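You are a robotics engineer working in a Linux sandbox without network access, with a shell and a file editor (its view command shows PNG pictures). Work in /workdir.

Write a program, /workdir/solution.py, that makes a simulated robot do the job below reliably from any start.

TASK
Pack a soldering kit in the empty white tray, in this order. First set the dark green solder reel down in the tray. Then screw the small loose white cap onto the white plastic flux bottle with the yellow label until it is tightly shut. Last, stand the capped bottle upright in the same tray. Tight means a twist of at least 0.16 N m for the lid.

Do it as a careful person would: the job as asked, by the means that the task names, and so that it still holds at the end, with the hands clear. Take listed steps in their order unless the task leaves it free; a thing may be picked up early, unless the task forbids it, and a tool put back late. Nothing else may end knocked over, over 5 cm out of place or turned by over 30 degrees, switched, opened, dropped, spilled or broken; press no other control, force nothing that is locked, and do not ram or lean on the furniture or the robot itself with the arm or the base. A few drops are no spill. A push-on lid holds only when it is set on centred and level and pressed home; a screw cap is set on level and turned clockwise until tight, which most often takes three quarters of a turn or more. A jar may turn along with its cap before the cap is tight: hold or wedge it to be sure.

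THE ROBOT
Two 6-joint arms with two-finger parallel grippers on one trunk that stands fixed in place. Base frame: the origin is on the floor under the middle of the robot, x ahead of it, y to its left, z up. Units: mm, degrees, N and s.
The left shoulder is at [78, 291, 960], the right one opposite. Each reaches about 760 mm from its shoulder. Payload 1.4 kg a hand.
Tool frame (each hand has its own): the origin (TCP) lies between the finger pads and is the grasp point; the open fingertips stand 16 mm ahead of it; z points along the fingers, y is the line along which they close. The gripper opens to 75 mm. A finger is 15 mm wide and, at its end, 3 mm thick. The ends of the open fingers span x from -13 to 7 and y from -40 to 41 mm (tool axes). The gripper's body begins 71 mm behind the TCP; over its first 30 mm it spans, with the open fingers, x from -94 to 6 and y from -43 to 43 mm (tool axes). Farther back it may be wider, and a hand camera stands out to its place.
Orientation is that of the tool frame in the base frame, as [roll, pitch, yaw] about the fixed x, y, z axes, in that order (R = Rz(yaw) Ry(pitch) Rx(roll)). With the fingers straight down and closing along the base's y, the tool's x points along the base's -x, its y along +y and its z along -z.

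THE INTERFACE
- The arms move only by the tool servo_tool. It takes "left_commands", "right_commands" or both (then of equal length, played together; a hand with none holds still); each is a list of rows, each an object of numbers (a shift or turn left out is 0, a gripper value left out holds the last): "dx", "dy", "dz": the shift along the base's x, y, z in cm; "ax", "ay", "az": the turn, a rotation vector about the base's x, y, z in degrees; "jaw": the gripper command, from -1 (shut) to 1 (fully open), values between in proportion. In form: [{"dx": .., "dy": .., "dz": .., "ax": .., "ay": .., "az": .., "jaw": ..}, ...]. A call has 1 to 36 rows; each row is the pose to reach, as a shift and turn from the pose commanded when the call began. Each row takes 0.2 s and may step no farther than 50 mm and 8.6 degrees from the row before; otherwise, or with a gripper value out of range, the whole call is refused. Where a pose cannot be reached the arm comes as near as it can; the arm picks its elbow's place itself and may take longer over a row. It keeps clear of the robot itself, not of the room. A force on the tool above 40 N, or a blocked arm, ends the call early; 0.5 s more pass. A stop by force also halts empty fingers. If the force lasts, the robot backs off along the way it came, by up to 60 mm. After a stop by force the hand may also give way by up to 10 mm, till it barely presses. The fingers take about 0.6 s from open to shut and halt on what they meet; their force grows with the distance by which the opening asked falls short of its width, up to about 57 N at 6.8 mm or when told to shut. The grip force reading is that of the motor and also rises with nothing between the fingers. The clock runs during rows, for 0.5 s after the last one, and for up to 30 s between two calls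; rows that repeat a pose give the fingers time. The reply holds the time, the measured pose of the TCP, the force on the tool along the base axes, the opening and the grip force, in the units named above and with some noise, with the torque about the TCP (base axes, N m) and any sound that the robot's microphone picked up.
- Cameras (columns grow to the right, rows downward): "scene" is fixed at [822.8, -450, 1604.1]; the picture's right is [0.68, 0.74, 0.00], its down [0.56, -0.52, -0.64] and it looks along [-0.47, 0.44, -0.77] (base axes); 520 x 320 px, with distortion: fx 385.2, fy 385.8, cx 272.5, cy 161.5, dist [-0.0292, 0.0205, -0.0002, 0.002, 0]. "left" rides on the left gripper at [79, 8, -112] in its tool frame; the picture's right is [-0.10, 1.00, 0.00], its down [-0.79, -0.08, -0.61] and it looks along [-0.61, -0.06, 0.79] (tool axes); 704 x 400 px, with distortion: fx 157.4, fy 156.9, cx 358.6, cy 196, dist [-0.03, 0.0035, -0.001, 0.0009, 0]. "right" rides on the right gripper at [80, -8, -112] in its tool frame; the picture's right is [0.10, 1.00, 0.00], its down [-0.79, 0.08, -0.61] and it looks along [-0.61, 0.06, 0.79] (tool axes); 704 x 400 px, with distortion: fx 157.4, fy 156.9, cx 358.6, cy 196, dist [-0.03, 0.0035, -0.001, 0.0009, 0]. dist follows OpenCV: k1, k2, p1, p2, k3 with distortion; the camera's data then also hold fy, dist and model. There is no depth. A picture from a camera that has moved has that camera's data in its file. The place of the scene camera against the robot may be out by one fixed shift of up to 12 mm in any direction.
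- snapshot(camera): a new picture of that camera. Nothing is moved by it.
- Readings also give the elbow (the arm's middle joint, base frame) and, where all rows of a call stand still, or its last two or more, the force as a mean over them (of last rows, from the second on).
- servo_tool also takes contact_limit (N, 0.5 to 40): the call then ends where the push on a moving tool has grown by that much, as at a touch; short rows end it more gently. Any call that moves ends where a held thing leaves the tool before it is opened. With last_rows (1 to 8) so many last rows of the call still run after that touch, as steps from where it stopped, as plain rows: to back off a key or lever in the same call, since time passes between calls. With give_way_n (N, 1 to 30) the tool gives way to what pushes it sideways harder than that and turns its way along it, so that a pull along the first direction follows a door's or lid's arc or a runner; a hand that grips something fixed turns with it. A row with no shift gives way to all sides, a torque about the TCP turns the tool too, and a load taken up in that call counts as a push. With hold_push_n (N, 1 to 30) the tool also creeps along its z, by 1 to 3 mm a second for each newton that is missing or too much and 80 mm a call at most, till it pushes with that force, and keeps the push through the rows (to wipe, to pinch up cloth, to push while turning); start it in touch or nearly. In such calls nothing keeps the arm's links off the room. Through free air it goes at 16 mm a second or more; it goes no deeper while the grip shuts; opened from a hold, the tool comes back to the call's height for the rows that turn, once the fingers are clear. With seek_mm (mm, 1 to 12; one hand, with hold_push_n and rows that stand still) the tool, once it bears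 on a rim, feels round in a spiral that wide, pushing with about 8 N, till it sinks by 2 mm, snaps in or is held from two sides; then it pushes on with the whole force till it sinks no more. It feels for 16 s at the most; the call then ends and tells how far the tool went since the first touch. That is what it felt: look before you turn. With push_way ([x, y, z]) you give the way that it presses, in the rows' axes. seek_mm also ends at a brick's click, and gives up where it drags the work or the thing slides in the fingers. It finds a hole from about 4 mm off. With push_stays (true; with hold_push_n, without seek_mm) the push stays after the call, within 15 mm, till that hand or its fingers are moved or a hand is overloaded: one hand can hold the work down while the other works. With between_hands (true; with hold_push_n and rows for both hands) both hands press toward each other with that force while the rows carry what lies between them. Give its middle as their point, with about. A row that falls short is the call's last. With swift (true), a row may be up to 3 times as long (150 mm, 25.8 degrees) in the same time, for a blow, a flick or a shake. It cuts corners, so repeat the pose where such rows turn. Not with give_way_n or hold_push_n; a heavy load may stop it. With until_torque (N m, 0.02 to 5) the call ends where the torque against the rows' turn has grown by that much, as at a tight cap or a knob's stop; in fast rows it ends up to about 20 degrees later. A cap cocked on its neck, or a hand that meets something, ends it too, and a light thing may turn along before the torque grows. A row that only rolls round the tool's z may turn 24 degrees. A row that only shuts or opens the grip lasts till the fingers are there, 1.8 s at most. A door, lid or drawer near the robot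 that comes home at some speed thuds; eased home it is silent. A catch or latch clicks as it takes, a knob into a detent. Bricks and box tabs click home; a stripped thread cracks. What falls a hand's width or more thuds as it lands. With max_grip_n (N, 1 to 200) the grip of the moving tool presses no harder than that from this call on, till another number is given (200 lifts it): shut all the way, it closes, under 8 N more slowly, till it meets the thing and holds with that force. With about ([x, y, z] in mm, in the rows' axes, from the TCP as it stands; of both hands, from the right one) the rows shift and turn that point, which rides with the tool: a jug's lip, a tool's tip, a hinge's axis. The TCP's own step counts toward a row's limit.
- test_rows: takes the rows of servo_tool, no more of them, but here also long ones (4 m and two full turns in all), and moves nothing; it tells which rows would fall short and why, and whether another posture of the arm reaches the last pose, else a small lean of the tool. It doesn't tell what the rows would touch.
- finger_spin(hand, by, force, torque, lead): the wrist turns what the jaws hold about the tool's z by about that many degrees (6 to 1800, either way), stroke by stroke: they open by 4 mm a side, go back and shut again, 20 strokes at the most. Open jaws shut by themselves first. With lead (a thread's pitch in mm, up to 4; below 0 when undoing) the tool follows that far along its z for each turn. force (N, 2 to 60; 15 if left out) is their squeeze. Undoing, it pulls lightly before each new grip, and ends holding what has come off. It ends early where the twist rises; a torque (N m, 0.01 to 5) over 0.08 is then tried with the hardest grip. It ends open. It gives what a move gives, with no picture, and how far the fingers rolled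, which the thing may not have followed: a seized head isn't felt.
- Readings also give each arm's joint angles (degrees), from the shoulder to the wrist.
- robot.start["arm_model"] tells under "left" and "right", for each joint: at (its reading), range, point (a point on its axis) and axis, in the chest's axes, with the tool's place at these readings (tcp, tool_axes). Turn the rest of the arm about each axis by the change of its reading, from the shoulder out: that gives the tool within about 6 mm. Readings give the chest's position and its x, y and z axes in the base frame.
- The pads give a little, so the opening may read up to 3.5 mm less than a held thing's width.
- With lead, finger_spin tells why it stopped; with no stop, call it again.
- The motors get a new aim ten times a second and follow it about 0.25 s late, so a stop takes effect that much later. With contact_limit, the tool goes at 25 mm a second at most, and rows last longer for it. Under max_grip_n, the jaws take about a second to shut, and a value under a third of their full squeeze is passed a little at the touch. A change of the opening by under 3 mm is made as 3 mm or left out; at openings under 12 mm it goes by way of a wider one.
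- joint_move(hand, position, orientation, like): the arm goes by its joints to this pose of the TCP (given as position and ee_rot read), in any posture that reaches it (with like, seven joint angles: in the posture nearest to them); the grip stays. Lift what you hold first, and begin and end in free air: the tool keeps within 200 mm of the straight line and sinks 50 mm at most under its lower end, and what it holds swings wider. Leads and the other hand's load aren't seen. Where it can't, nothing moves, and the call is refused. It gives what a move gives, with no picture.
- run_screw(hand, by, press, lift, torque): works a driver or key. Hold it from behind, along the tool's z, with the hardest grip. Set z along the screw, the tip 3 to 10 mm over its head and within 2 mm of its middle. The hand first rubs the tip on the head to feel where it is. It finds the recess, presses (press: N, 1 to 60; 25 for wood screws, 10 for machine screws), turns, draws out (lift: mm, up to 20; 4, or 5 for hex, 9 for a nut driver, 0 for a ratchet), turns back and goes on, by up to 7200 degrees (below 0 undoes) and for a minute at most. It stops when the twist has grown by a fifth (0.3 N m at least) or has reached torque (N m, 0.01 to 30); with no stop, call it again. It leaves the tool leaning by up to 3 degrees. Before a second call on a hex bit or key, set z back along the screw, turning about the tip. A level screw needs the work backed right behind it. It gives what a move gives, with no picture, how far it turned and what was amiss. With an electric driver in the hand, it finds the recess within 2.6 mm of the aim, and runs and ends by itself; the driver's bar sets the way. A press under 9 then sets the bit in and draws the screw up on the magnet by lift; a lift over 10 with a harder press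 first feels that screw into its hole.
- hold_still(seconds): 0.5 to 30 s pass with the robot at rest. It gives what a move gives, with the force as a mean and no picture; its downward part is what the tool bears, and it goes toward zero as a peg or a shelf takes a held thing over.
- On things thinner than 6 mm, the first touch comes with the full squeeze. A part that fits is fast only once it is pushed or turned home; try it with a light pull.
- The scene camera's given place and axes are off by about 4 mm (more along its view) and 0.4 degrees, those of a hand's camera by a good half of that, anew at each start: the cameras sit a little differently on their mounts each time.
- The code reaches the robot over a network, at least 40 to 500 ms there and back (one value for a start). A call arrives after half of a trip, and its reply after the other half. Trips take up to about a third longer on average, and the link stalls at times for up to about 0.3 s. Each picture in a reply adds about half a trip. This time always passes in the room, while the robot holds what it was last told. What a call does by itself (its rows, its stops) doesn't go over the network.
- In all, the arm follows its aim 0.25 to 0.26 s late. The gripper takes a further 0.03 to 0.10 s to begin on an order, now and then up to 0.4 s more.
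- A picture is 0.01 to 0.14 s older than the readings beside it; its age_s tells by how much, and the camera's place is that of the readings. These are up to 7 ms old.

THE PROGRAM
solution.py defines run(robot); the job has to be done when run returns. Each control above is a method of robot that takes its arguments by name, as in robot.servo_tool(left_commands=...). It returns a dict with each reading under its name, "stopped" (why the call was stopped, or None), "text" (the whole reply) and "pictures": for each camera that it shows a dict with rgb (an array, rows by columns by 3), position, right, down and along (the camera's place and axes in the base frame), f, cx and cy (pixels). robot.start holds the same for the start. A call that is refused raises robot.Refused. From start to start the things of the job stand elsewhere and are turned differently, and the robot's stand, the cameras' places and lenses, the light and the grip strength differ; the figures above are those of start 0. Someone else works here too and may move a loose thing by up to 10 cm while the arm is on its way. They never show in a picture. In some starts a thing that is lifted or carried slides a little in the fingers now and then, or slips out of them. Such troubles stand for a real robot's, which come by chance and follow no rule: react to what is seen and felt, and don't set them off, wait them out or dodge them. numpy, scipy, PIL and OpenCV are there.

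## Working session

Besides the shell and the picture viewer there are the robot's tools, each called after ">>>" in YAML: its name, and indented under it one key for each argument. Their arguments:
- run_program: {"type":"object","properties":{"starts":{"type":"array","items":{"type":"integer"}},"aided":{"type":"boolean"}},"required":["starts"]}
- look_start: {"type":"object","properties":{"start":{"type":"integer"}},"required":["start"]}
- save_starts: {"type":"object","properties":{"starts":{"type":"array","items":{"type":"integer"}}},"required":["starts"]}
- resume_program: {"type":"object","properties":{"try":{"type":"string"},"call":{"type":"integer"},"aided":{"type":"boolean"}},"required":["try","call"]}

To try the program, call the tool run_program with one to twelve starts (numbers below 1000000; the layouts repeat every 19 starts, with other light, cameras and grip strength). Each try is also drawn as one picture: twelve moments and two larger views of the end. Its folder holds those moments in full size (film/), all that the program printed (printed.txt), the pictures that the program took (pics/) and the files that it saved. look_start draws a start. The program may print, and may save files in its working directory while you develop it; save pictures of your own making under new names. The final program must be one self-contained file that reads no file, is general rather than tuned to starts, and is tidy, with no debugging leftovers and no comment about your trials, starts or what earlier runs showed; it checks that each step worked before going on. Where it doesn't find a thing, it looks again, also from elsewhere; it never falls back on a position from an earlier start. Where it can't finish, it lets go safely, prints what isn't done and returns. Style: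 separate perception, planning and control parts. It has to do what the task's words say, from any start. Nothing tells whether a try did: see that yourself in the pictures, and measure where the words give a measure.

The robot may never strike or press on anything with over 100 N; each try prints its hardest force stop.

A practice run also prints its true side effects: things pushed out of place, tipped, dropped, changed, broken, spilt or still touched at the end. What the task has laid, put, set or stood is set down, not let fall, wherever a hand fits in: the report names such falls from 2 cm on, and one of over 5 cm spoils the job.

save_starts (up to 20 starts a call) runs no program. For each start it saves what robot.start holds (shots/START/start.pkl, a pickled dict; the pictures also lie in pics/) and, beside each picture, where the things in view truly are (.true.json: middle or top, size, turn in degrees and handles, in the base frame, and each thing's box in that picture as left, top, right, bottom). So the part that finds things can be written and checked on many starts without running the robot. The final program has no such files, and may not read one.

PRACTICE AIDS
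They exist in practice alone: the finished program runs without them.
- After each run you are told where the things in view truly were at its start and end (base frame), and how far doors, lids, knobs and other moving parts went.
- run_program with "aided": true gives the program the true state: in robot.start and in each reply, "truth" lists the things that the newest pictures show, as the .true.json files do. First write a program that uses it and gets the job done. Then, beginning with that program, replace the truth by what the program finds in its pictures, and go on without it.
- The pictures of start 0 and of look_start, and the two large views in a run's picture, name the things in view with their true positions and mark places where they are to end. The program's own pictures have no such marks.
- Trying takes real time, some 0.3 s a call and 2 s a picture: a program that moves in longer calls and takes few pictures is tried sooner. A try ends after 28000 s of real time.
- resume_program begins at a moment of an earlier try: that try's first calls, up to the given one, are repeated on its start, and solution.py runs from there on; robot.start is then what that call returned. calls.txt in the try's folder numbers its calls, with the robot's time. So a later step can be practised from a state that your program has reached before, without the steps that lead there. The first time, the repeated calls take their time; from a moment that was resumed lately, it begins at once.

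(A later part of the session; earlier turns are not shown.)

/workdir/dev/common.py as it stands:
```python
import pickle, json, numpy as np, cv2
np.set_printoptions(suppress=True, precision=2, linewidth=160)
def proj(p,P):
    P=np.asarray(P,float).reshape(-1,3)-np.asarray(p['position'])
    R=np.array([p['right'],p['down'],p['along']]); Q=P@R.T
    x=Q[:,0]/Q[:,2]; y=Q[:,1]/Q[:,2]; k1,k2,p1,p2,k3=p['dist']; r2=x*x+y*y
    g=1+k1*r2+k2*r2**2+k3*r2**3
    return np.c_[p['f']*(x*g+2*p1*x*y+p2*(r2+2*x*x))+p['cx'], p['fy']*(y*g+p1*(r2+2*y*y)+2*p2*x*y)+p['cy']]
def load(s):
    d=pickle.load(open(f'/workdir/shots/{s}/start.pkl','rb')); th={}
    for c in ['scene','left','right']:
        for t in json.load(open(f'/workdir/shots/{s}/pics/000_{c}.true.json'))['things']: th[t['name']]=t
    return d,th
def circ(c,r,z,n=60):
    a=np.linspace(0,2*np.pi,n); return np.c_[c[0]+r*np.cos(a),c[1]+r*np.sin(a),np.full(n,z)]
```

View /workdir/view/crops.png

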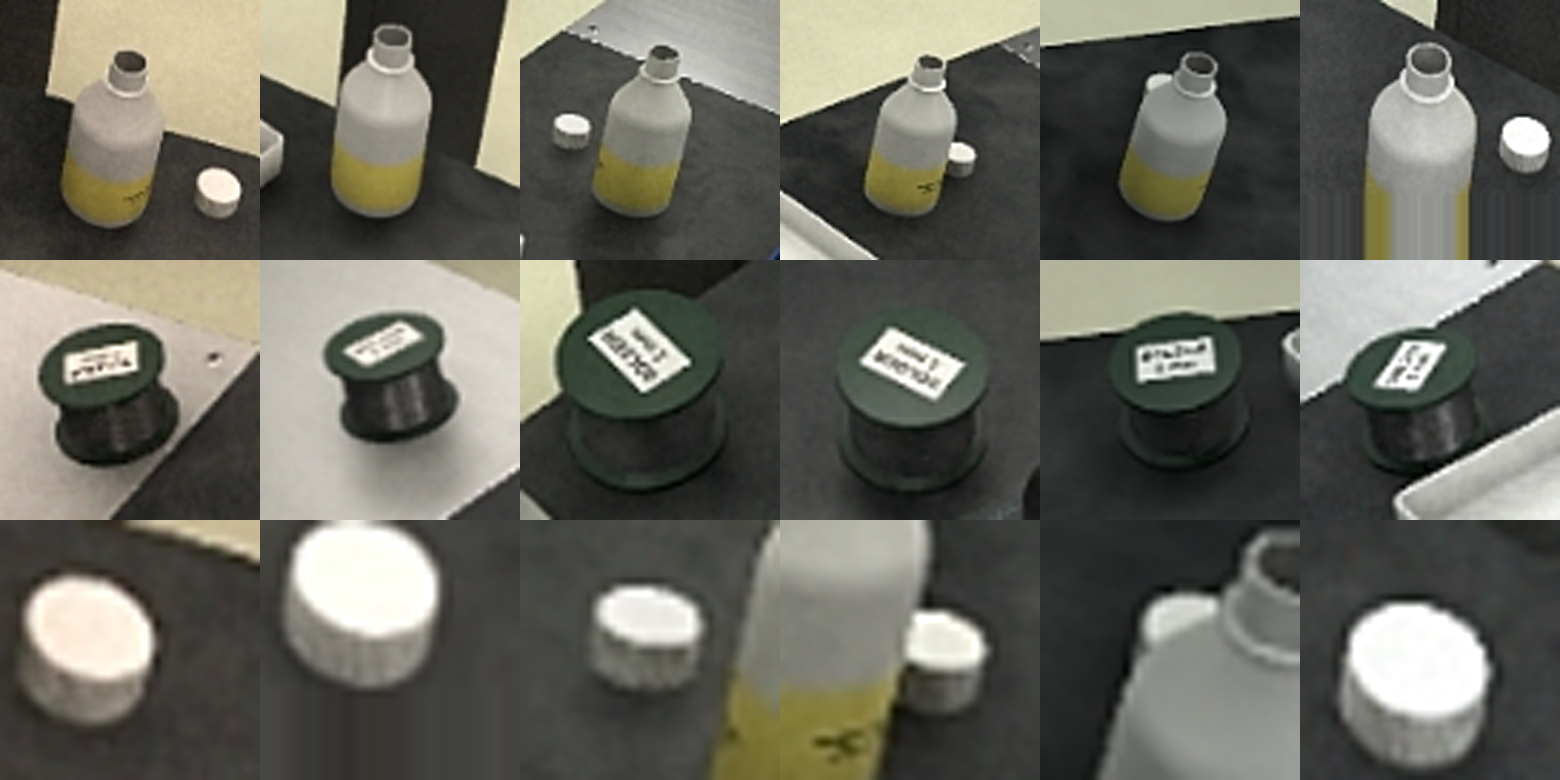

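View /workdir/view/hand.png

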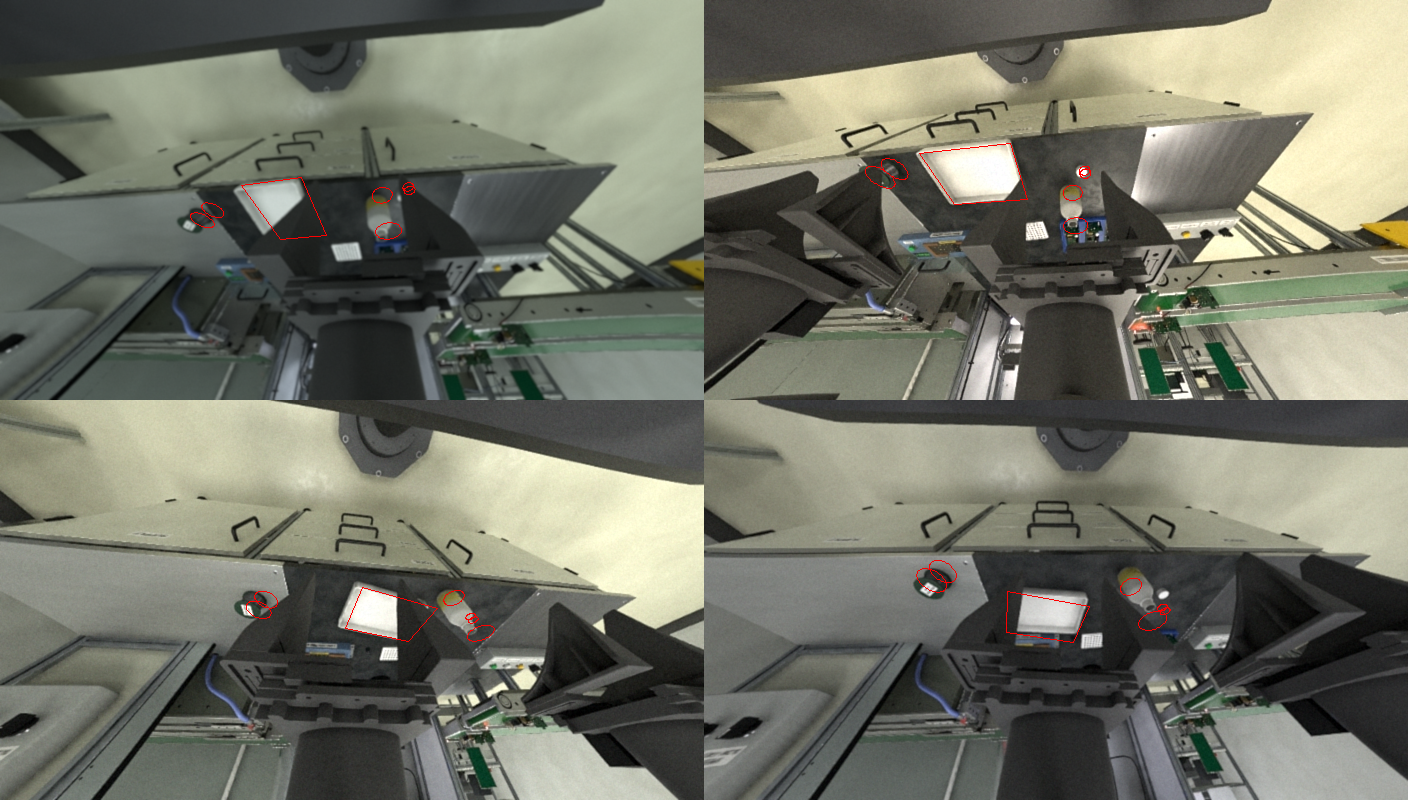

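```bash
cd /workdir; cat > solution.py <<'E'
import numpy as np, pickle, os
from scipy.spatial.transform import Rotation as Rot
np.set_printoptions(suppress=True, precision=1, linewidth=160)
DOWN=np.diag([-1.,1,-1])
def pose(r,h): return np.array(r[h+'_position']), Rot.from_euler('xyz',r[h+'_ee_rot'],degrees=True).as_matrix()
def run(robot):
    print(os.getcwd(), [a for a in dir(robot) if not a.startswith('_')])
    st={'r':robot.start}; log=[]
    T={t['name']:t for t in robot.start['truth']}
    print(robot.start['truth'])
    def move(h,p,R,jaw=None,hold=0,**kw):
        p0,R0=pose(st['r'],h); d=np.array(p)-p0; w=Rot.from_matrix(R@R0.T).as_rotvec(degrees=True)
        n=int(max(1,np.ceil(np.linalg.norm(d)/30),np.ceil(np.linalg.norm(w)/7)))
        rows=[]
        for i in list(range(1,n+1))+[n]*hold:
            a=d*i/n/10; b=w*i/n
            row=dict(dx=a[0],dy=a[1],dz=a[2],ax=b[0],ay=b[1],az=b[2])
            if jaw is not None: row['jaw']=jaw
            rows.append({k:float(v) for k,v in row.items()})
        r=robot.servo_tool(**{h+'_commands':rows},**kw); st['r']=r; log.append(r)
        p1,R1=pose(r,h)
        print(h,'asked',d,w,'err',p1-p,Rot.from_matrix(R1@R.T).as_rotvec(degrees=True),'F',r[h+'_contact_force'],r[h+'_moment'],r['stopped'],list(r['pictures']),r['clock'])
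        return r
    lid=np.array(T['lid']['centre']); bot=np.array(T['flux bottle']['centre']); reel=np.array(T['solder reel']['centre'])
    def snap(c):
        r=robot.snapshot(camera=c); log.append(r); return r
    r=move('left',[lid[0],lid[1],950],DOWN); print(r['text'])
    for i in range(3): move('left',[lid[0],lid[1],950],DOWN)
    print(snap('left')['text'])
    for i in range(3): move('left',[lid[0],lid[1],830],DOWN)
    snap('left'); snap('scene')
    for i in range(2): move('left',[lid[0],lid[1],930],DOWN)
    for i in range(3): move('left',[bot[0],bot[1],930],DOWN)
    snap('left')
    for dx in [1,2,3,4,5,6,5,4,3,2,1,0]:
        p0,R0=pose(st['r'],'left')
        r=robot.servo_tool(left_commands=[dict(dx=0.1 if dx>st.get('dx',0) else -0.1)]); st['dx']=dx; st['r']=r
        print(dx,r['left_position'],r['left_ee_rot'],r['left_contact_force'])
    for i in range(2): move('right',[reel[0],reel[1],950],DOWN)
    snap('right')
    for i in range(2): move('right',[reel[0],reel[1],840],DOWN)
    snap('right'); snap('scene')
    pickle.dump(log,open('log.pkl','wb'))
E
```

```text
(no output)
```

>>> run_program:
  starts: [0]
  aided: true

```text
start 0: the program ran to its end; ended at 28 s after 35 calls; force stops 0; side effects: none; picture: runs/002_start0/film.png
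truly, at the start (base frame, mm): solder reel middle [483.0, -223.0, 772.0], turned 173.0 degrees; parts tray middle [512.0, -75.0, 765.0], turned 81.0 degrees; flux bottle middle [423.0, 121.0, 814.0], turned -31.0 degrees; lid middle [432.0, 270.0, 758.0], turned -90.0 degrees; calibration plate middle [657.0, 95.0, 757.0], turned -86.0 degrees
truly, at the end (base frame, mm): solder reel middle [483.0, -223.0, 772.0], turned 173.0 degrees; parts tray middle [512.0, -75.0, 765.0], turned 81.0 degrees; flux bottle middle [423.0, 121.0, 814.0], turned -31.0 degrees; lid middle [432.0, 270.0, 758.0], turned -90.0 degrees; tester hood middle [723.0, -215.0, 837.0], turned to -0.0 degrees (shut 0.0, open 92.0); test button middle [705.0, -360.0, 794.0], slid to -0.0 (shut 0.0, open 3.0); calibration plate middle [657.0, 95.0, 757.0], turned -86.0 degrees; tool drawer middle [542.0, -103.0, 578.0], slid to 0.0 (shut 0.0, open 380.0); plug-in relay middle [705.0, -35.0, 759.0], turned -70.0 degrees; power board middle [707.0, 232.0, 781.0], turned -90.0 degrees; power board middle [707.0, 305.0, 781.0], turned -92.0 degrees; board tray middle [707.0, 305.0, 761.0], turned -90.0 degrees; plug-in relay middle [725.0, 294.0, 771.0], turned -92.0 degrees; power board middle [707.0, 378.0, 781.0], turned -89.0 degrees; plug-in relay middle [725.0, 368.0, 771.0], turned -89.0 degrees
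truly, parts that move: inspect button slides from 0 (shut) to 3 (open) mm: -0 at the start, -0 to -0 on the way, -0 at the end; read code button slides from 0 (shut) to 3 (open) mm: -0 at the start, -0 to -0 on the way, -0 at the end; tool drawer slides from 0 (shut) to 380 (open) mm: 0 at the start, 0 to 0 on the way, 0 at the end; tester hood turns from 0 (shut) to 92 (open) degrees: -0 at the start, -0 to -0 on the way, -0 at the end; test button slides from 0 (shut) to 3 (open) mm: -0 at the start, -0 to -0 on the way, -0 at the end
 -0.2] err [-0.7  0.3 -0.7] [ 0.   0.4 -0.3] F [-7.1, 1.1, -2.2] [-0.04, -0.01, 0.01] None [] 4.3
taken
left asked [   0.7   -0.3 -119.3] [-0.  -0.4  0.3] err [5.1 0.9 3.4] [-0.1 -0.7 -0.2] F [-1.3, 0.1, 1.1] [-0.03, 0.06, 0.04] None [] 5.7
left asked [-5.1 -0.9 -3.4] [0.1 0.7 0.2] err [ 1.   0.4 -0.4] [0.2 0.  0.2] F [-0.6, -0.5, 0.6] [-0.07, -0.01, -0.04] None [] 6.5
left asked [-1.  -0.4  0.4] [-0.2 -0.  -0.2] err [-2.1  0.8 -2.3] [0.1 0.5 0.2] F [0.5, -0.7, 0.9] [0.01, 0.01, 0.02] None [] 7.2
left asked [  2.1  -0.8 102.3] [-0.1 -0.5 -0.2] err [-2.6  1.2 -8.2] [ 0.2  1.1 -0.1] F [0.0, 0.8, -2.8] [-0.04, -0.05, 0.07] None [] 8.8
left asked [ 2.6 -1.2  8.2] [-0.2 -1.1  0.1] err [-0.4 -0.3 -0.8] [ 0.1  0.3 -0.2] F [0.8, -1.0, -1.8] [0.02, -0.02, -0.04] None [] 9.5
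left asked [  -8.6 -148.7    0.8] [-0.1 -0.3  0.2] err [-0.9  1.3 11. ] [-0.7 -1.5 -0.1] F [6.1, -2.4, 2.7] [0.08, 0.04, -0.07] None [] 11.2
left asked [  0.9  -1.3 -11. ] [0.7 1.5 0.1] err [-1.9  0.2 -1.1] [0.3 0.3 0.1] F [-8.0, 3.9, -3.0] [0.01, -0.02, -0.08] None [] 11.9
left asked [ 1.9 -0.2  1.1] [-0.3 -0.3 -0.1] err [ 2.6 -0.7  0.5] [-0.1 -0.4  0.2] F [5.3, -1.2, 2.3] [0.02, 0.01, -0.04] None [] 12.8
1 [425.4, 119.8, 930.4] [180.0, 0.4, -179.9] [2.5, -1.0, 0.5]
2 [426.2, 120.2, 929.8] [180.0, 0.3, -179.8] [-5.9, 2.6, -1.0]
3 [428.1, 119.7, 929.4] [180.0, 0.3, -179.8] [-6.9, 2.5, -0.9]
4 [428.9, 119.4, 929.5] [180.0, 0.3, -179.8] [-5.0, 2.3, -2.8]
5 [430.0, 119.1, 930.2] [180.0, 0.4, -179.7] [-6.1, 2.4, -0.9]
6 [430.7, 118.7, 929.9] [180.0, 0.4, -179.8] [-5.6, 2.1, -1.7]
5 [431.0, 118.9, 929.9] [-179.9, 0.5, -179.7] [-1.5, -0.7, -0.3]
4 [430.8, 118.5, 929.9] [-179.9, 0.5, -179.8] [-0.2, 0.2, 0.0]
3 [429.7, 118.4, 928.3] [179.9, 0.2, -179.8] [5.8, -2.8, 1.8]
2 [428.7, 118.3, 926.8] [179.9, 0.0, -179.9] [4.4, -2.1, 2.1]
1 [428.5, 118.9, 926.3] [179.8, -0.1, -179.8] [3.7, -1.7, 1.1]
0 [426.8, 119.3, 924.5] [179.7, -0.4, -179.9] [6.9, -2.6, 2.7]
right asked [206.8 224.6 -37.7] [ 0.6 -0.1  0.2] err [-9.1 -6.4  2.5] [ 0.3 -0.9  0. ] F [-7.9, -1.5, -1.9] [-0.01, -0.04, 0.03] None [] 24.8
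right asked [ 9.1  6.4 -2.5] [-0.3  0.9 -0. ] err [-7.9 -6.2  1.1] [ 0.3 -0.9  0. ] F [-3.2, -1.3, -1.0] [0.02, -0.01, 0.05] None [] 25.6
right asked [   7.9    6.2 -111.1] [-0.3  0.9 -0. ] err [ 3.7 -0.2  2.9] [ 0.2 -0.4  0.2] F [-7.6, -1.6, 0.3] [0.04, -0.03, 0.04] None [] 27.1
right asked [-3.7  0.2 -2.9] [-0.2  0.4 -0.2] err [ 0.8 -0.1 -0.9] [ 0.1  0.2 -0.3] F [0.6, -0.7, 1.6] [-0.03, 0.01, 0.02] None [] 27.9
```

```bash
cd /workdir; ls -R runs/002_start0 | head -70; head -c 5000 runs/002_start0/printed.txt; cat runs/002_start0/calls.txt | head -8 | cut -c1-300
```

```text
runs/002_start0:
calls.txt
film
film.png
log.pkl
pics
printed.txt
solution.py

runs/002_start0/film:
00_0s.png
01_6s.png
02_6s.png
03_7s.png
04_13s.png
05_13s.png
06_18s.png
07_18s.png
08_25s.png
09_28s.png
10_28s.png
11_28s.png

runs/002_start0/pics:
000_left.json
000_left.png
000_right.json
000_right.png
000_scene.json
000_scene.png
005_left.json
005_left.png
010_left.json
010_left.png
011_scene.json
011_scene.png
018_left.json
018_left.png
035_right.json
035_right.png
038_right.json
038_right.png
039_scene.json
039_scene.png
/workdir/runs/002_start0 ['Refused', 'start']
[{'name': 'solder reel', 'centre': [483.0, -223.0, 772.0], 'size': [64.0, 64.0, 44.0], 'yaw': 173.0, 'tilt': 0, 'foot_top_z': [750.0, 794.0]}, {'name': 'parts tray', 'centre': [512.0, -75.0, 765.0], 'size': [160.0, 220.0, 30.0], 'yaw': 81.0, 'tilt': 0, 'foot_top_z': [750.0, 780.0]}, {'name': 'flux bottle', 'centre': [423.0, 121.0, 814.0], 'size': [56.0, 56.0, 128.0], 'yaw': -31.0, 'tilt': 0, 'foot_top_z': [750.0, 878.0]}, {'name': 'lid', 'centre': [432.0, 270.0, 758.0], 'size': [28.0, 28.0, 16.0], 'yaw': -90.0, 'tilt': 0, 'foot_top_z': [750.0, 766.0]}, {'name': 'calibration plate', 'centre': [657.0, 95.0, 757.0], 'size': [90.0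, 90.0, 15.0], 'yaw': -86.0, 'tilt': 0, 'foot_top_z': [750.0, 765.0]}]
left asked [134.4 121.5 -63.7] [ 0.5 -0.1  0.2] err [-0.7 -3.8  1.7] [-0.1 -0.2 -0. ] F [-8.7, -0.3, -2.4] [-0.03, -0.02, 0.07] None [] 2.0
clock: 2.0
left_position: [431.3, 266.2, 951.7]
left_ee_rot: [-179.9, 0.2, -180.0]
left_contact_force: [-8.7, -0.3, -2.4]
left_moment: [-0.03, -0.02, 0.07]
left_grip_width: 74.9
left_grip_force: 0.1
left_joint angles: [4.6, 33.0, 0.0, 68.4, 78.4, 89.9, 4.6]
left_elbow: [222.8, 286.8, 1182.0]
right_position: [276.2, -447.6, 987.7]
right_ee_rot: [-179.4, -0.1, 179.8]
right_contact_force: [0.3, -0.7, -0.2]
right_moment: [0.03, -0.02, 0.03]
right_grip_width: 74.9
right_grip_force: 0.0
right_joint angles: [-29.3, 5.7, 0.0, 96.9, 77.2, 90.6, -29.1]
right_elbow: [100.1, -323.0, 1223.1]
left joints allow a turn about the tool's z of: [120.0, -110.0]
chest position: [0.1, 0.0, 960.0]
chest axes: [[1.0, 0.0, 0.0], [0.0, 1.0, 0.0], [0.0, 0.0, 1.0]]
left asked [ 0.7  3.8 -1.7] [0.1 0.2 0. ] err [ 0.3 -0.4  1. ] [-0.1 -0.4  0.1] F [-2.3, -0.1, -0.1] [-0.04, 0.04, 0.05] None [] 2.8
left asked [-0.3  0.4 -1. ] [ 0.1  0.4 -0.1] err [-0.8  0.7 -0.6] [-0.1  0.3  0.2] F [-2.7, -0.7, -0.4] [-0.05, -0.01, 0.03] None [] 3.5
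left asked [ 0.8 -0.7  0.6] [ 0.1 -0.3 -0.2] err [-0.7  0.3 -0.7] [ 0.   0.4 -0.3] F [-7.1, 1.1, -2.2] [-0.04, -0.01, 0.01] None [] 4.3
taken
left asked [   0.7   -0.3 -119.3] [-0.  -0.4  0.3] err [5.1 0.9 3.4] [-0.1 -0.7 -0.2] F [-1.3, 0.1, 1.1] [-0.03, 0.06, 0.04] None [] 5.7
left asked [-5.1 -0.9 -3.4] [0.1 0.7 0.2] err [ 1.   0.4 -0.4] [0.2 0.  0.2] F [-0.6, -0.5, 0.6] [-0.07, -0.01, -0.04] None [] 6.5
left asked [-1.  -0.4  0.4] [-0.2 -0.  -0.2] err [-2.1  0.8 -2.3] [0.1 0.5 0.2] F [0.5, -0.7, 0.9] [0.01, 0.01, 0.02] None [] 7.2
left asked [  2.1  -0.8 102.3] [-0.1 -0.5 -0.2] err [-2.6  1.2 -8.2] [ 0.2  1.1 -0.1] F [0.0, 0.8, -2.8] [-0.04, -0.05, 0.07] None [] 8.8
left asked [ 2.6 -1.2  8.2] [-0.2 -1.1  0.1] err [-0.4 -0.3 -0.8] [ 0.1  0.3 -0.2] F [0.8, -1.0, -1.8] [0.02, -0.02, -0.04] None [] 9.5
left asked [  -8.6 -148.7    0.8] [-0.1 -0.3  0.2] err [-0.9  1.3 11. ] [-0.7 -1.5 -0.1] F [6.1, -2.4, 2.7] [0.08, 0.04, -0.07] None [] 11.2
left asked [  0.9  -1.3 -11. ] [0.7 1.5 0.1] err [-1.9  0.2 -1.1] [0.3 0.3 0.1] F [-8.0, 3.9, -3.0] [0.01, -0.02, -0.08] None [] 11.9
left asked [ 1.9 -0.2  1.1] [-0.3 -0.3 -0.1] err [ 2.6 -0.7  0.5] [-0.1 -0.4  0.2] F [5.3, -1.2, 2.3] [0.02, 0.01, -0.04] None [] 12.8
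1 [425.4, 119.8, 930.4] [180.0, 0.4, -179.9] [2.5, -1.0, 0.5]
2 [426.2, 120.2, 929.8] [180.0, 0.3, -179.8] [-5.9, 2.6, -1.0]
3 [428.1, 119.7, 929.4] [180.0, 0.3, -179.8] [-6.9, 2.5, -0.9]
4 [428.9, 119.4, 929.5] [180.0, 0.3, -179.8] [-5.0, 2.3, -2.8]
5 [430.0, 119.1, 930.2] [180.0, 0.4, -179.7] [-6.1, 2.4, -0.9]
6 [430.7, 118.7, 929.9] [180.0, 0.4, -179.8] [-5.6, 2.1, -1.7]
5 [431.0, 118.9, 929.9] [-179.9, 0.5, -179.7] [-1.5, -0.7, -0.3]
4 [430.8, 118.5, 929.9] [-179.9, 0.5, -179.8] [-0.2, 0.2, 0.0]
3 [429.7, 118.4, 928.3] [179.9, 0.2, -179.8] [5.8, -2.8, 1.8]
2 [428.7, 118.3, 926.8] [179.9, 0.0, -179.9] [4.4, -2.1, 2.1]
1 [428.5, 118.9, 926.3] [179.8, -0.1, -179.8] [3.7, -1.7, 1.1]
0 [426.8, 119.3, 924.5] [179.7, -0.4, -179.9] [6.9, -2.6, 2.7]
right asked [206.8 224.6 -37.7] [ 0.6 -0.1  0.2] err [-9.1 -6.4  2.5] [ 0.3 -0.9  0. ] F [-7.9, -1.5, -1.9] [-0.01, -0.04, 0.03] None [] 24.8
right asked [ 9.1  6.4 -2.5] [-0.3  0.9 -0. ] err [-7.9 -6.2  1.1] [ 0.3 -0.9  0. ] F [-3.2, -1.3, -1.0] [0.02, -0.01, 0.05] None [] 25.6
right asked [   7.9    6.2 -111.1] [-0.3  0.9 -0. ] err [ 3.7 -0.2  2.9] [ 0.2 -0.4  0.2] F [-7.6, -1.6, 0.3] [0.04, -0.03, 0.04] None [] 27.1
right asked [-3.7  0.2 -2.9] [-0.2  0.4 -0.2] err [ 0.8 -0.1 -0.9] [ 0.1  0.2 -0.3] F [0.6, -0.7, 1.6] [-0.03, 0.01, 0.02] None [] 27.9
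1 2.0 s servo_tool
2 2.8 s servo_tool
3 3.5 s servo_tool
4 4.3 s servo_tool
5 4.3 s snapshot
6 5.7 s servo_tool
7 6.5 s servo_tool
8 7.2 s servo_tool
```

View /workdir/runs/002_start0/film.png

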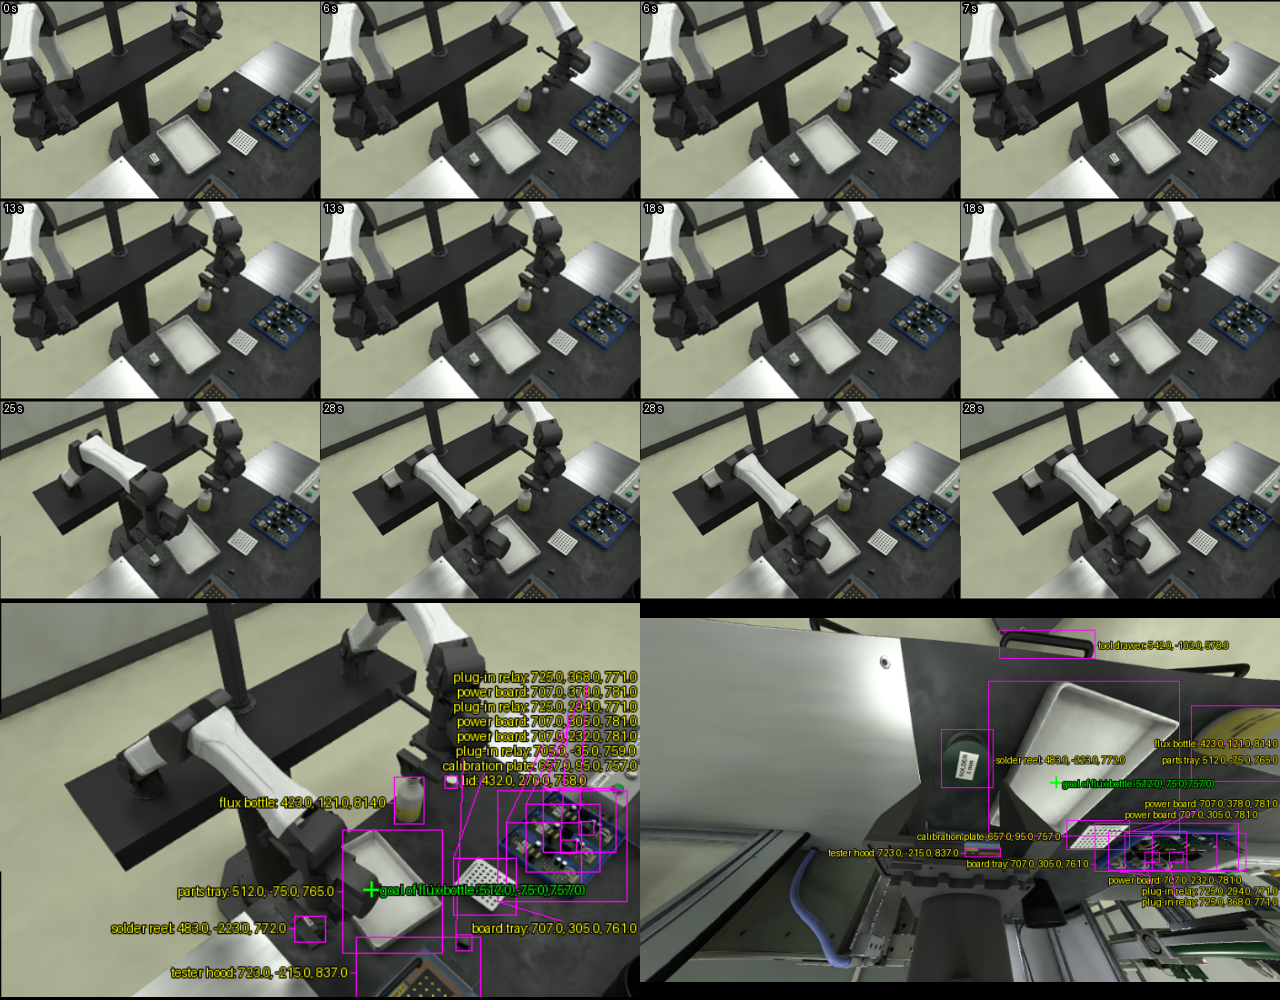

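```bash
cd /workdir; cat >> dev/common.py <<'E'
def pic(run,name):
    p=json.load(open(f'/workdir/runs/{run}/pics/{name}.json'))
    for k in ('position','right','down','along','dist'): p[k]=np.array(p[k],float)
    p['rgb']=cv2.imread(f'/workdir/runs/{run}/pics/{name}.png')[:,:,::-1].copy()
    return p
def sheet(ims,cols,out,scale=1):
    ims=[cv2.resize(i,None,fx=scale,fy=scale,interpolation=cv2.INTER_CUBIC if scale>1 else cv2.INTER_AREA) if scale!=1 else i for i in ims]
    H=max(i.shape[0] for i in ims); W=max(i.shape[1] for i in ims)
    rows=(len(ims)+cols-1)//cols; S=np.zeros((rows*H,cols*W,3),np.uint8)
    for k,i in enumerate(ims): S[k//cols*H:k//cols*H+i.shape[0],k%cols*W:k%cols*W+i.shape[1]]=i
    cv2.imwrite('/workdir/view/'+out,S[:,:,::-1])
E
cd dev; python3 -c "
from common import *
sheet([pic('002_start0',n)['rgb'] for n in ['005_left','010_left','018_left','035_right']],2,'a.png')
import pickle
L=pickle.load(open('../runs/002_start0/log.pkl','rb'))
print({k:v for k,v in L[4].items() if k!='pictures'}); print(L[3].keys())
"
```

```text
{'stopped': None, 'text': 'taken', 'taken': '', 'truth': [{'name': 'solder reel', 'centre': [483.0, -223.0, 772.0], 'size': [64.0, 64.0, 44.0], 'yaw': 173.0, 'tilt': 0, 'foot_top_z': [750.0, 794.0]}, {'name': 'parts tray', 'centre': [512.0, -75.0, 765.0], 'size': [160.0, 220.0, 30.0], 'yaw': 81.0, 'tilt': 0, 'foot_top_z': [750.0, 780.0]}, {'name': 'flux bottle', 'centre': [423.0, 121.0, 814.0], 'size': [56.0, 56.0, 128.0], 'yaw': -31.0, 'tilt': 0, 'foot_top_z': [750.0, 878.0]}, {'name': 'lid', 'centre': [432.0, 270.0, 758.0], 'size': [28.0, 28.0, 16.0], 'yaw': -90.0, 'tilt': 0, 'foot_top_z': [750.0, 766.0]}, {'name': 'power board', 'centre': [707.0, 232.0, 781.0], 'size': [50.0, 150.0, 55.0], 'yaw': -90.0, 'tilt': 0, 'foot_top_z':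 [754.0, 809.0]}, {'name': 'power board', 'centre': [707.0, 305.0, 781.0], 'size': [50.0, 150.0, 55.0], 'yaw': -92.0, 'tilt': 0, 'foot_top_z': [754.0, 809.0]}, {'name': 'board tray', 'centre': [707.0, 305.0, 761.0], 'size': [225.0, 180.0, 22.0], 'yaw': -90.0, 'tilt': 0, 'foot_top_z': [750.0, 772.0]}, {'name': 'power board', 'centre': [707.0, 378.0, 781.0], 'size': [50.0, 150.0, 55.0], 'yaw': -89.0, 'tilt': 0, 'foot_top_z': [754.0, 809.0]}, {'name': 'calibration plate', 'centre': [657.0, 95.0, 757.0], 'size': [90.0, 90.0, 15.0], 'yaw': -86.0, 'tilt': 0, 'foot_top_z': [750.0, 765.0]}, {'name': 'plug-in relay', 'centre': [725.0, 294.0, 771.0], 'size': [16.0, 21.0, 19.0], 'yaw': -92.0, 'tilt': 0, 'foot_top_z': [762.0, 781.0]}, {'name': 'plug-in relay', 'centre': [725.0, 368.0, 771.0], 'size': [16.0, 21.0, 19.0], 'yaw': -89.0, 'tilt': 0, 'foot_top_z': [762.0, 781.0]}, {'name': 'inspect button', 'centre': [722.0, 490.0, 808.0], 'handles': [[722.0, 490.0, 812.0]], 'moves': 'slides', 'axis': [0.0, 0.0, -1.0], 'now': -0.0, 'shut_open': [0.0, 3.0]}, {'name': 'read code button', 'centre': [722.0, 555.0, 808.0], 'handles': [[722.0, 555.0, 812.0]], 'moves': 'slides', 'axis': [0.0, 0.0, -1.0], 'now': -0.0, 'shut_open': [0.0, 3.0]}]}
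dict_keys(['stopped', 'text', 'clock', 'left_position', 'left_ee_rot', 'left_contact_force', 'left_moment', 'left_grip_width', 'left_grip_force', 'left_joint angles', 'left_elbow', 'right_position', 'right_ee_rot', 'right_contact_force', 'right_moment', 'right_grip_width', 'right_grip_force', 'right_joint angles', 'right_elbow', "left joints allow a turn about the tool's z of", 'chest position', 'chest axes', 'truth', 'pictures'])
```

View /workdir/view/a.png

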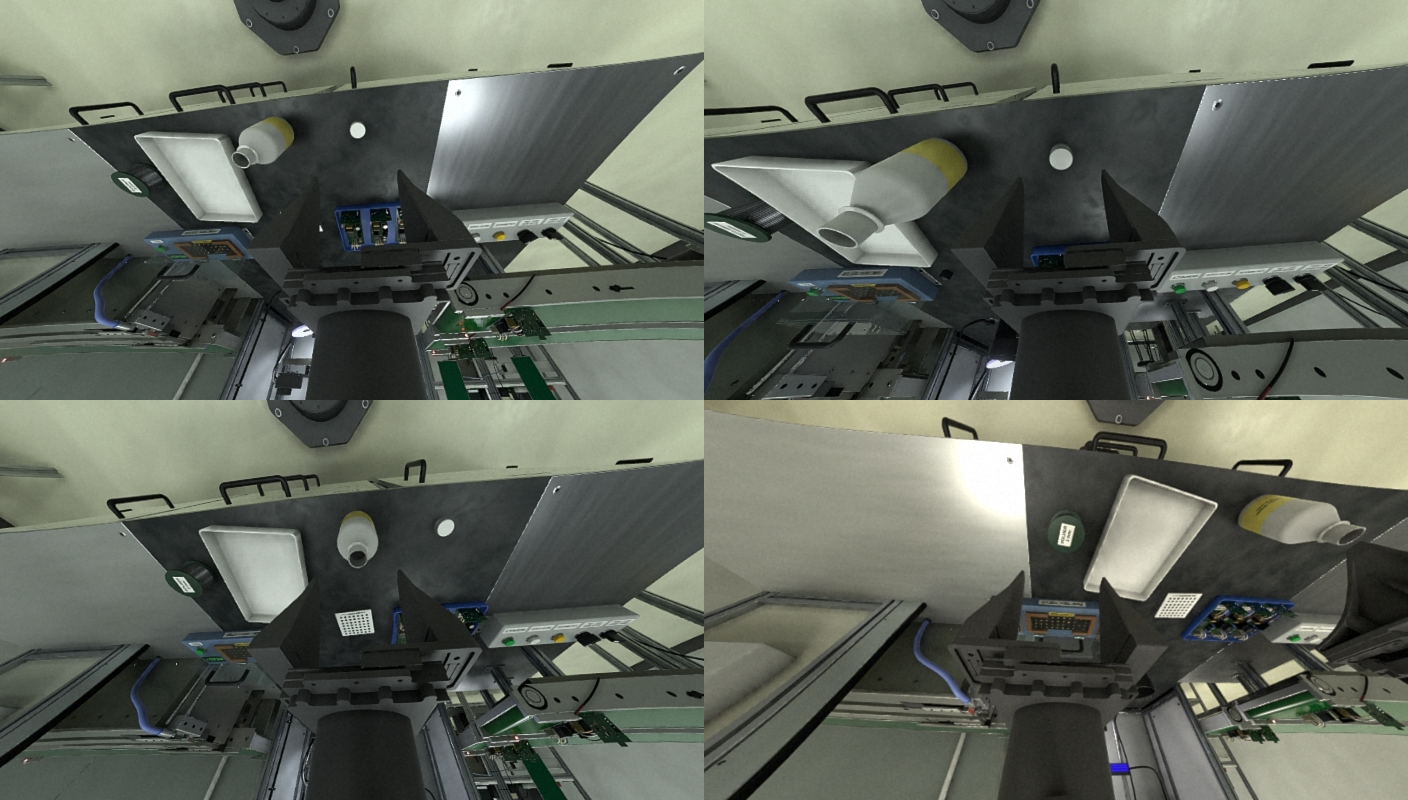

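```bash
cd /workdir/dev; cat > manh.py <<'E'
from common import *
from scipy.spatial.transform import Rotation as Rot
def KD(p): return np.array([[p['f'],0,p['cx']],[0,p['fy'],p['cy']],[0,0,1]]),np.array(p['dist'],float)
def segs(p,hand=True,S=1.5):
    K,D=KD(p); H,W=p['rgb'].shape[:2]
    K2=K.copy(); K2[:2]*=S; K2[0,2]+=30*S; K2[1,2]+=15*S
    size=(int((W+60)*S),int((H+30)*S))
    mx,my=cv2.initUndistortRectifyMap(K,D,None,K2,size,cv2.CV_32FC1)
    g=cv2.cvtColor(p['rgb'],cv2.COLOR_RGB2GRAY)
    g=np.uint8(255*(g/255.)**0.6)
    u=cv2.remap(g,mx,my,cv2.INTER_CUBIC,borderMode=cv2.BORDER_REPLICATE)
    ok=np.zeros((H,W),np.uint8); ok[3:-3,3:-3]=1
    if hand:
        cv2.fillPoly(ok,[np.int32([[310,160],[410,160],[490,240],[485,290],[440,320],[440,400],[285,400],[285,320],[238,280],[235,240]])],0)
    ok=cv2.remap(ok,mx,my,cv2.INTER_NEAREST)
    L=cv2.createLineSegmentDetector(cv2.LSD_REFINE_STD,0.6).detect(u)[0][:,0]
    ln=np.linalg.norm(L[:,:2]-L[:,2:],axis=1)/S
    keep=ln>12
    for t in (0.1,0.5,0.9):
        m=np.int32(L[:,:2]*t+L[:,2:]*(1-t)); keep&=ok[np.clip(m[:,1],0,size[1]-1),np.clip(m[:,0],0,size[0]-1)]>0
    L=L[keep]; Ki=np.linalg.inv(K2)
    a=np.c_[L[:,:2],np.ones(len(L))]@Ki.T; b=np.c_[L[:,2:],np.ones(len(L))]@Ki.T
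    return a,b,ln[keep],u,L
def resid(a,b,dirs,f):
    # distance in px of the end point from the line through the midpoint and the vanishing point
    m=(a+b)/2
    l=np.cross(m[:,None,:],dirs[...,None,:,:])
    return f*np.einsum('...nkj,nj->...nk',l,a)/np.linalg.norm(l[...,:2],axis=-1)
def fit(p,hand=True,rng=8):
    a,b,ln,u,L=segs(p,hand); A=np.array([p['right'],p['down'],p['along']]); U,_,V=np.linalg.svd(A); A=U@V
    g=np.arange(-rng,rng+.1,2.0 if hand else 1.0); W=np.stack(np.meshgrid(g,g,np.arange(-14,14.1,2)),-1).reshape(-1,3)
    Rs=Rot.from_rotvec(W,degrees=True).as_matrix()
    dirs=np.einsum('ij,nkj->nki',A,Rs)   # true camera axes = R*read; room axis k in cam = A R^T e_k
    top=np.argsort(-ln)[:120]
    e=np.abs(resid(a[top],b[top],dirs,p['f'])).min(-1)
    ang=np.degrees(e/(ln[top]/2))
    sc=(np.exp(-(ang/1.5)**2)*ln[top]).sum(1)
    best=None
    for k in np.argsort(-sc)[:5]:
        w=W[k].copy()
        def r(w): return resid(a,b,(A@Rot.from_rotvec(w,degrees=True).as_matrix().T).T,p['f'])
        for tol in (1.5,1.0,0.7,0.5,0.3,0.3,0.2,0.2):
            e=r(w); j=np.abs(e).argmin(1); i=np.arange(len(j)); e0=e[i,j]
            J=np.stack([(r(w+d*0.01)[i,j]-e0)/0.01 for d in np.eye(3)],1)
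            s=np.hypot(0.12,np.radians(tol)*ln/2); wt=1/s**2/(1+(e0/s)**2)**2
            Hs=J.T@(J*wt[:,None]); w-=np.linalg.solve(Hs+np.eye(3)/25,J.T@(wt*e0))
        score=(np.exp(-(e0/s/1.5)**2)*ln).sum()
        if best is None or score>best[0]: best=(score,w,np.sqrt(np.diag(np.linalg.inv(Hs))),j,np.abs(e0)<2*s)
    return best,u,L,A
if __name__=='__main__':
    import time
    for s in range(19):
        d,th=load(s); out=[]
        for c in ['scene','left','right']:
            t=time.time(); b,u,L,A=fit(d['pictures'][c],c!='scene',8 if c!='scene' else 1)
            out.append(f'{c} {b[0]:.0f} {b[1]} sd{b[2]}')
        print(s,*out,round(time.time()-t,2))
    ims=[]
    for n in ['000_left','005_left','010_left','018_left','000_right','035_right','038_right']:
        p=pic('002_start0',n); b,u,L,A=fit(p); print(n,b[:3])
        im=cv2.cvtColor(u,cv2.COLOR_GRAY2RGB)
        for l,j,ok in zip(np.int32(L),b[3],b[4]): cv2.line(im,l[:2],l[2:],[(255,0,0),(0,255,0),(0,80,255)][j] if ok else (255,255,0),2)
        ims.append(im)
    sheet([ims[i] for i in (1,2,3,6)],2,'a.png',0.62)
E
python3 manh.py
```

```text
0 scene 1908 [ 0.01 -0.04  0.02] sd[0.11 0.17 0.09] left 7032 [ 0.45 -0.48  0.54] sd[0.06 0.05 0.06] right 5217 [-0.75 -1.99 -0.84] sd[0.06 0.06 0.08] 0.17
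1 scene 2127 [0.07 0.18 0.14] sd[0.11 0.12 0.07] left 3347 [ 0.69  0.73 -0.84] sd[0.08 0.12 0.12] right 5129 [-2.   -0.83 -2.27] sd[0.07 0.04 0.07] 0.16
2 scene 2806 [ 0.02 -0.1  -0.3 ] sd[0.09 0.1  0.1 ] left 4868 [1.19 2.8  1.7 ] sd[0.06 0.05 0.07] right 3783 [ 1.05 -1.86 -1.53] sd[0.07 0.08 0.1 ] 0.12
3 scene 3408 [0.11 0.14 0.04] sd[0.09 0.09 0.09] left 6472 [-0.02 -2.59  0.76] sd[0.06 0.06 0.07] right 5315 [-1.04 -1.37  1.08] sd[0.07 0.06 0.09] 0.18
4 scene 3601 [ 0.05 -0.13  0.15] sd[0.1  0.07 0.11] left 5229 [ 3.46  0.45 -0.34] sd[0.05 0.06 0.09] right 4272 [ 2.64 -1.3   1.29] sd[0.08 0.05 0.07] 0.16
5 scene 2824 [ 0.21 -0.21  0.  ] sd[0.09 0.12 0.09] left 4502 [ 1.12 -1.87  3.19] sd[0.06 0.08 0.09] right 4464 [ 1.88 -0.42  1.47] sd[0.07 0.07 0.07] 0.18
6 scene 2191 [-0.06 -0.09 -0.07] sd[0.09 0.24 0.11] left 5826 [ 0.51 -0.62  5.94] sd[0.06 0.07 0.07] right 5281 [0.9  3.29 1.14] sd[0.07 0.06 0.08] 0.17
7 scene 2501 [-0.5  -0.41 -0.  ] sd[0.1  0.11 0.11] left 5503 [ 1.38 -0.72  0.66] sd[0.06 0.08 0.06] right 5038 [-0.83 -1.69 -1.93] sd[0.07 0.06 0.07] 0.15
8 scene 2546 [ 0.1  -0.17  0.22] sd[0.09 0.14 0.11] left 5049 [ 0.17  1.36 -1.42] sd[0.06 0.06 0.07] right 4502 [ 3.46 -3.27 -4.93] sd[0.07 0.06 0.08] 0.17
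9 scene 2514 [ 0.15  0.32 -0.05] sd[0.08 0.1  0.06] left 6169 [-0.85 -2.39 -0.83] sd[0.06 0.06 0.1 ] right 5449 [2.14 0.71 0.87] sd[0.07 0.06 0.09] 0.18
10 scene 2167 [-0.1  -0.22  0.25] sd[0.11 0.27 0.13] left 6706 [ 1.55  0.33 -0.08] sd[0.05 0.06 0.06] right 4533 [-3.67 -0.03  1.88] sd[0.07 0.07 0.08] 0.17
11 scene 2083 [-0.03 -0.29  0.  ] sd[0.11 0.21 0.13] left 6999 [ 0.57  1.77 -3.19] sd[0.05 0.07 0.06] right 6363 [-0.48 -2.67 -1.4 ] sd[0.06 0.06 0.07] 0.22
12 scene 1709 [-0.38 -0.11 -0.22] sd[0.11 0.15 0.13] left 7650 [-2.87 -4.01  2.81] sd[0.05 0.07 0.05] right 4449 [-0.03 -2.09  0.4 ] sd[0.08 0.08 0.08] 0.19
13 scene 2108 [-0.09 -0.1   0.09] sd[0.1  0.18 0.12] left 6225 [ 1.67 -0.43  2.79] sd[0.06 0.07 0.08] right 4607 [ 0.8  -1.07  2.04] sd[0.08 0.08 0.08] 0.18
14 scene 2459 [-0.32 -0.33 -0.34] sd[0.13 0.13 0.06] left 7289 [ 2.26 -1.37 -1.2 ] sd[0.05 0.05 0.06] right 4935 [ 0.8  -2.4   3.43] sd[0.07 0.07 0.07] 0.19
15 scene 1833 [-0.29  0.57 -0.25] sd[0.15 0.2  0.17] left 6357 [-0.22 -0.38  0.66] sd[0.06 0.08 0.06] right 5743 [ 1.5  -1.09 -0.91] sd[0.05 0.06 0.07] 0.2
16 scene 2321 [-0.25 -0.05 -0.13] sd[0.1  0.11 0.09] left 4602 [-0.08 -0.81  4.87] sd[0.07 0.05 0.13] right 7031 [-5.01  0.18  1.59] sd[0.06 0.07 0.06] 0.2
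17 scene 3472 [-0.32  0.06  0.47] sd[0.12 0.07 0.12] left 5960 [2.44 2.19 1.5 ] sd[0.05 0.07 0.07] right 5364 [2.68 0.58 2.46] sd[0.06 0.07 0.07] 0.18
18 scene 2291 [-0.31 -0.36  0.47] sd[0.09 0.15 0.1 ] left 5059 [-2.05 -5.05 -1.41] sd[0.07 0.07 0.09] right 4961 [0.49 1.72 0.78] sd[0.07 0.07 0.09] 0.15
000_left (np.float64(7031.6577491967655), array([ 0.45, -0.48,  0.54]), array([0.06, 0.05, 0.06]))
005_left (np.float64(6165.619769819326), array([ 0.41, -0.13,  0.42]), array([0.06, 0.07, 0.07]))
010_left (np.float64(5178.121795451728), array([ 0.53, -0.18,  0.42]), array([0.07, 0.04, 0.07]))
018_left (np.float64(5817.585443975491), array([ 0.58, -0.24,  0.56]), array([0.06, 0.06, 0.07]))
000_right (np.float64(5216.694253657716), array([-0.75, -1.99, -0.84]), array([0.06, 0.06, 0.08]))
035_right (np.float64(5185.802883759048), array([ 0.15, -2.11, -0.98]), array([0.07, 0.07, 0.08]))
038_right (np.float64(5035.898020164332), array([ 0.06, -2.24, -0.94]), array([0.09, 0.06, 0.07]))
```

View /workdir/view/a.png

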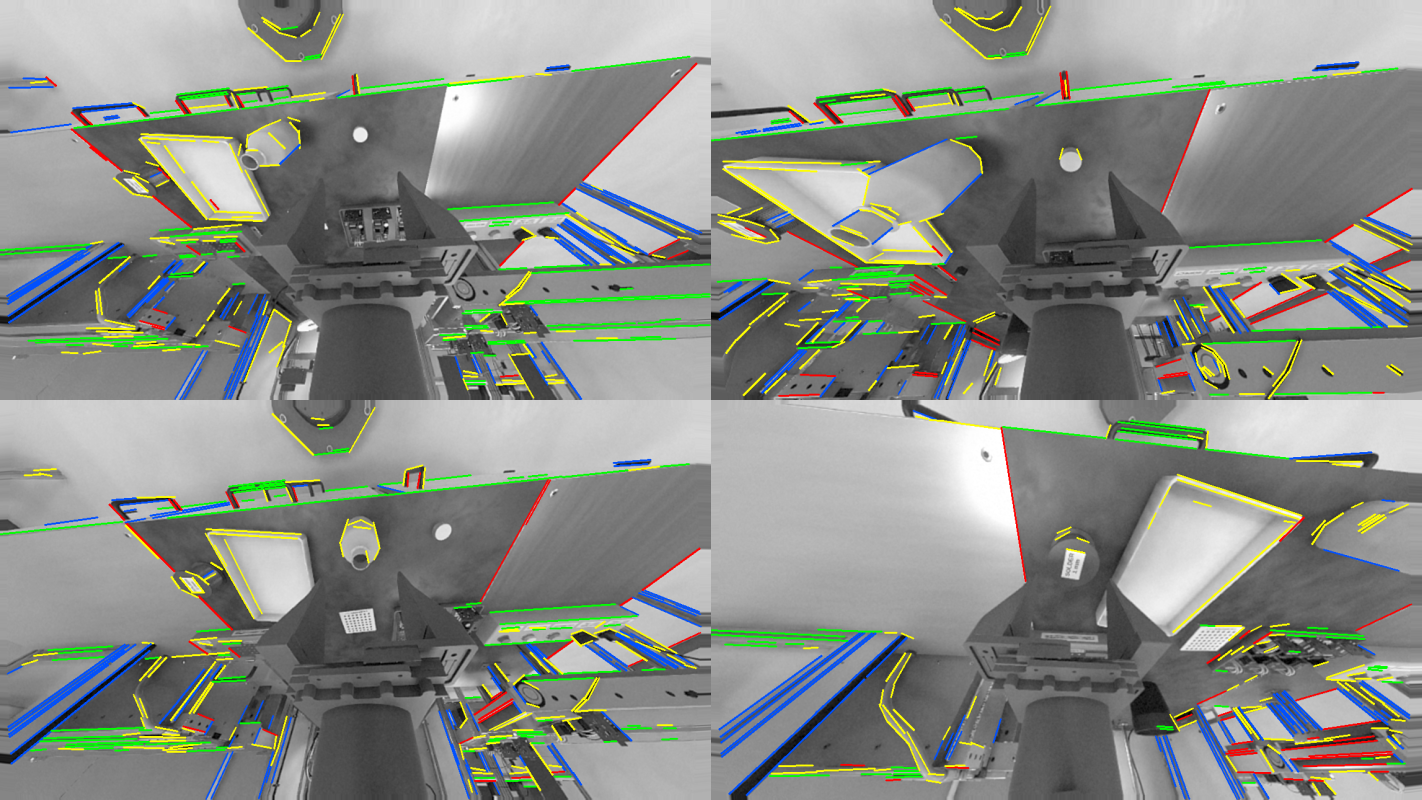

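```bash
cd /workdir/dev; cat > zoom.py <<'E'
from manh import *
def level(p):
    b,u,L,A=fit(p); A2=A@Rot.from_rotvec(b[1],degrees=True).as_matrix().T
    q=dict(p); q['right'],q['down'],q['along']=A2; return q
def aim(p,c,half,N=460):
    z=np.array(c,float)-p['position']; z/=np.linalg.norm(z); x=np.cross(z,[0,0,1]); x/=np.linalg.norm(x); y=np.cross(z,x)
    g=np.linspace(-half,half,N); X,Y=np.meshgrid(g,g); P=c+X[...,None]*x+Y[...,None]*y
    uv=proj(p,P.reshape(-1,3)).reshape(N,N,2).astype(np.float32)
    return cv2.remap(p['rgb'],uv[...,0],uv[...,1],cv2.INTER_CUBIC)
if __name__=='__main__':
    a=level(pic('002_start0','010_left')); b=level(pic('002_start0','018_left')); c=level(pic('002_start0','038_right')); d=level(pic('002_start0','035_right'))
    sheet([aim(a,[423,121,825],70),aim(b,[423,121,850],45),aim(d,[423,121,814],80),aim(a,[432,270,760],25),aim(c,[483,-223,780],50),aim(d,[512,-75,765],140)],3,'a.png')
E
python3 zoom.py
```

```text
(no output)
```

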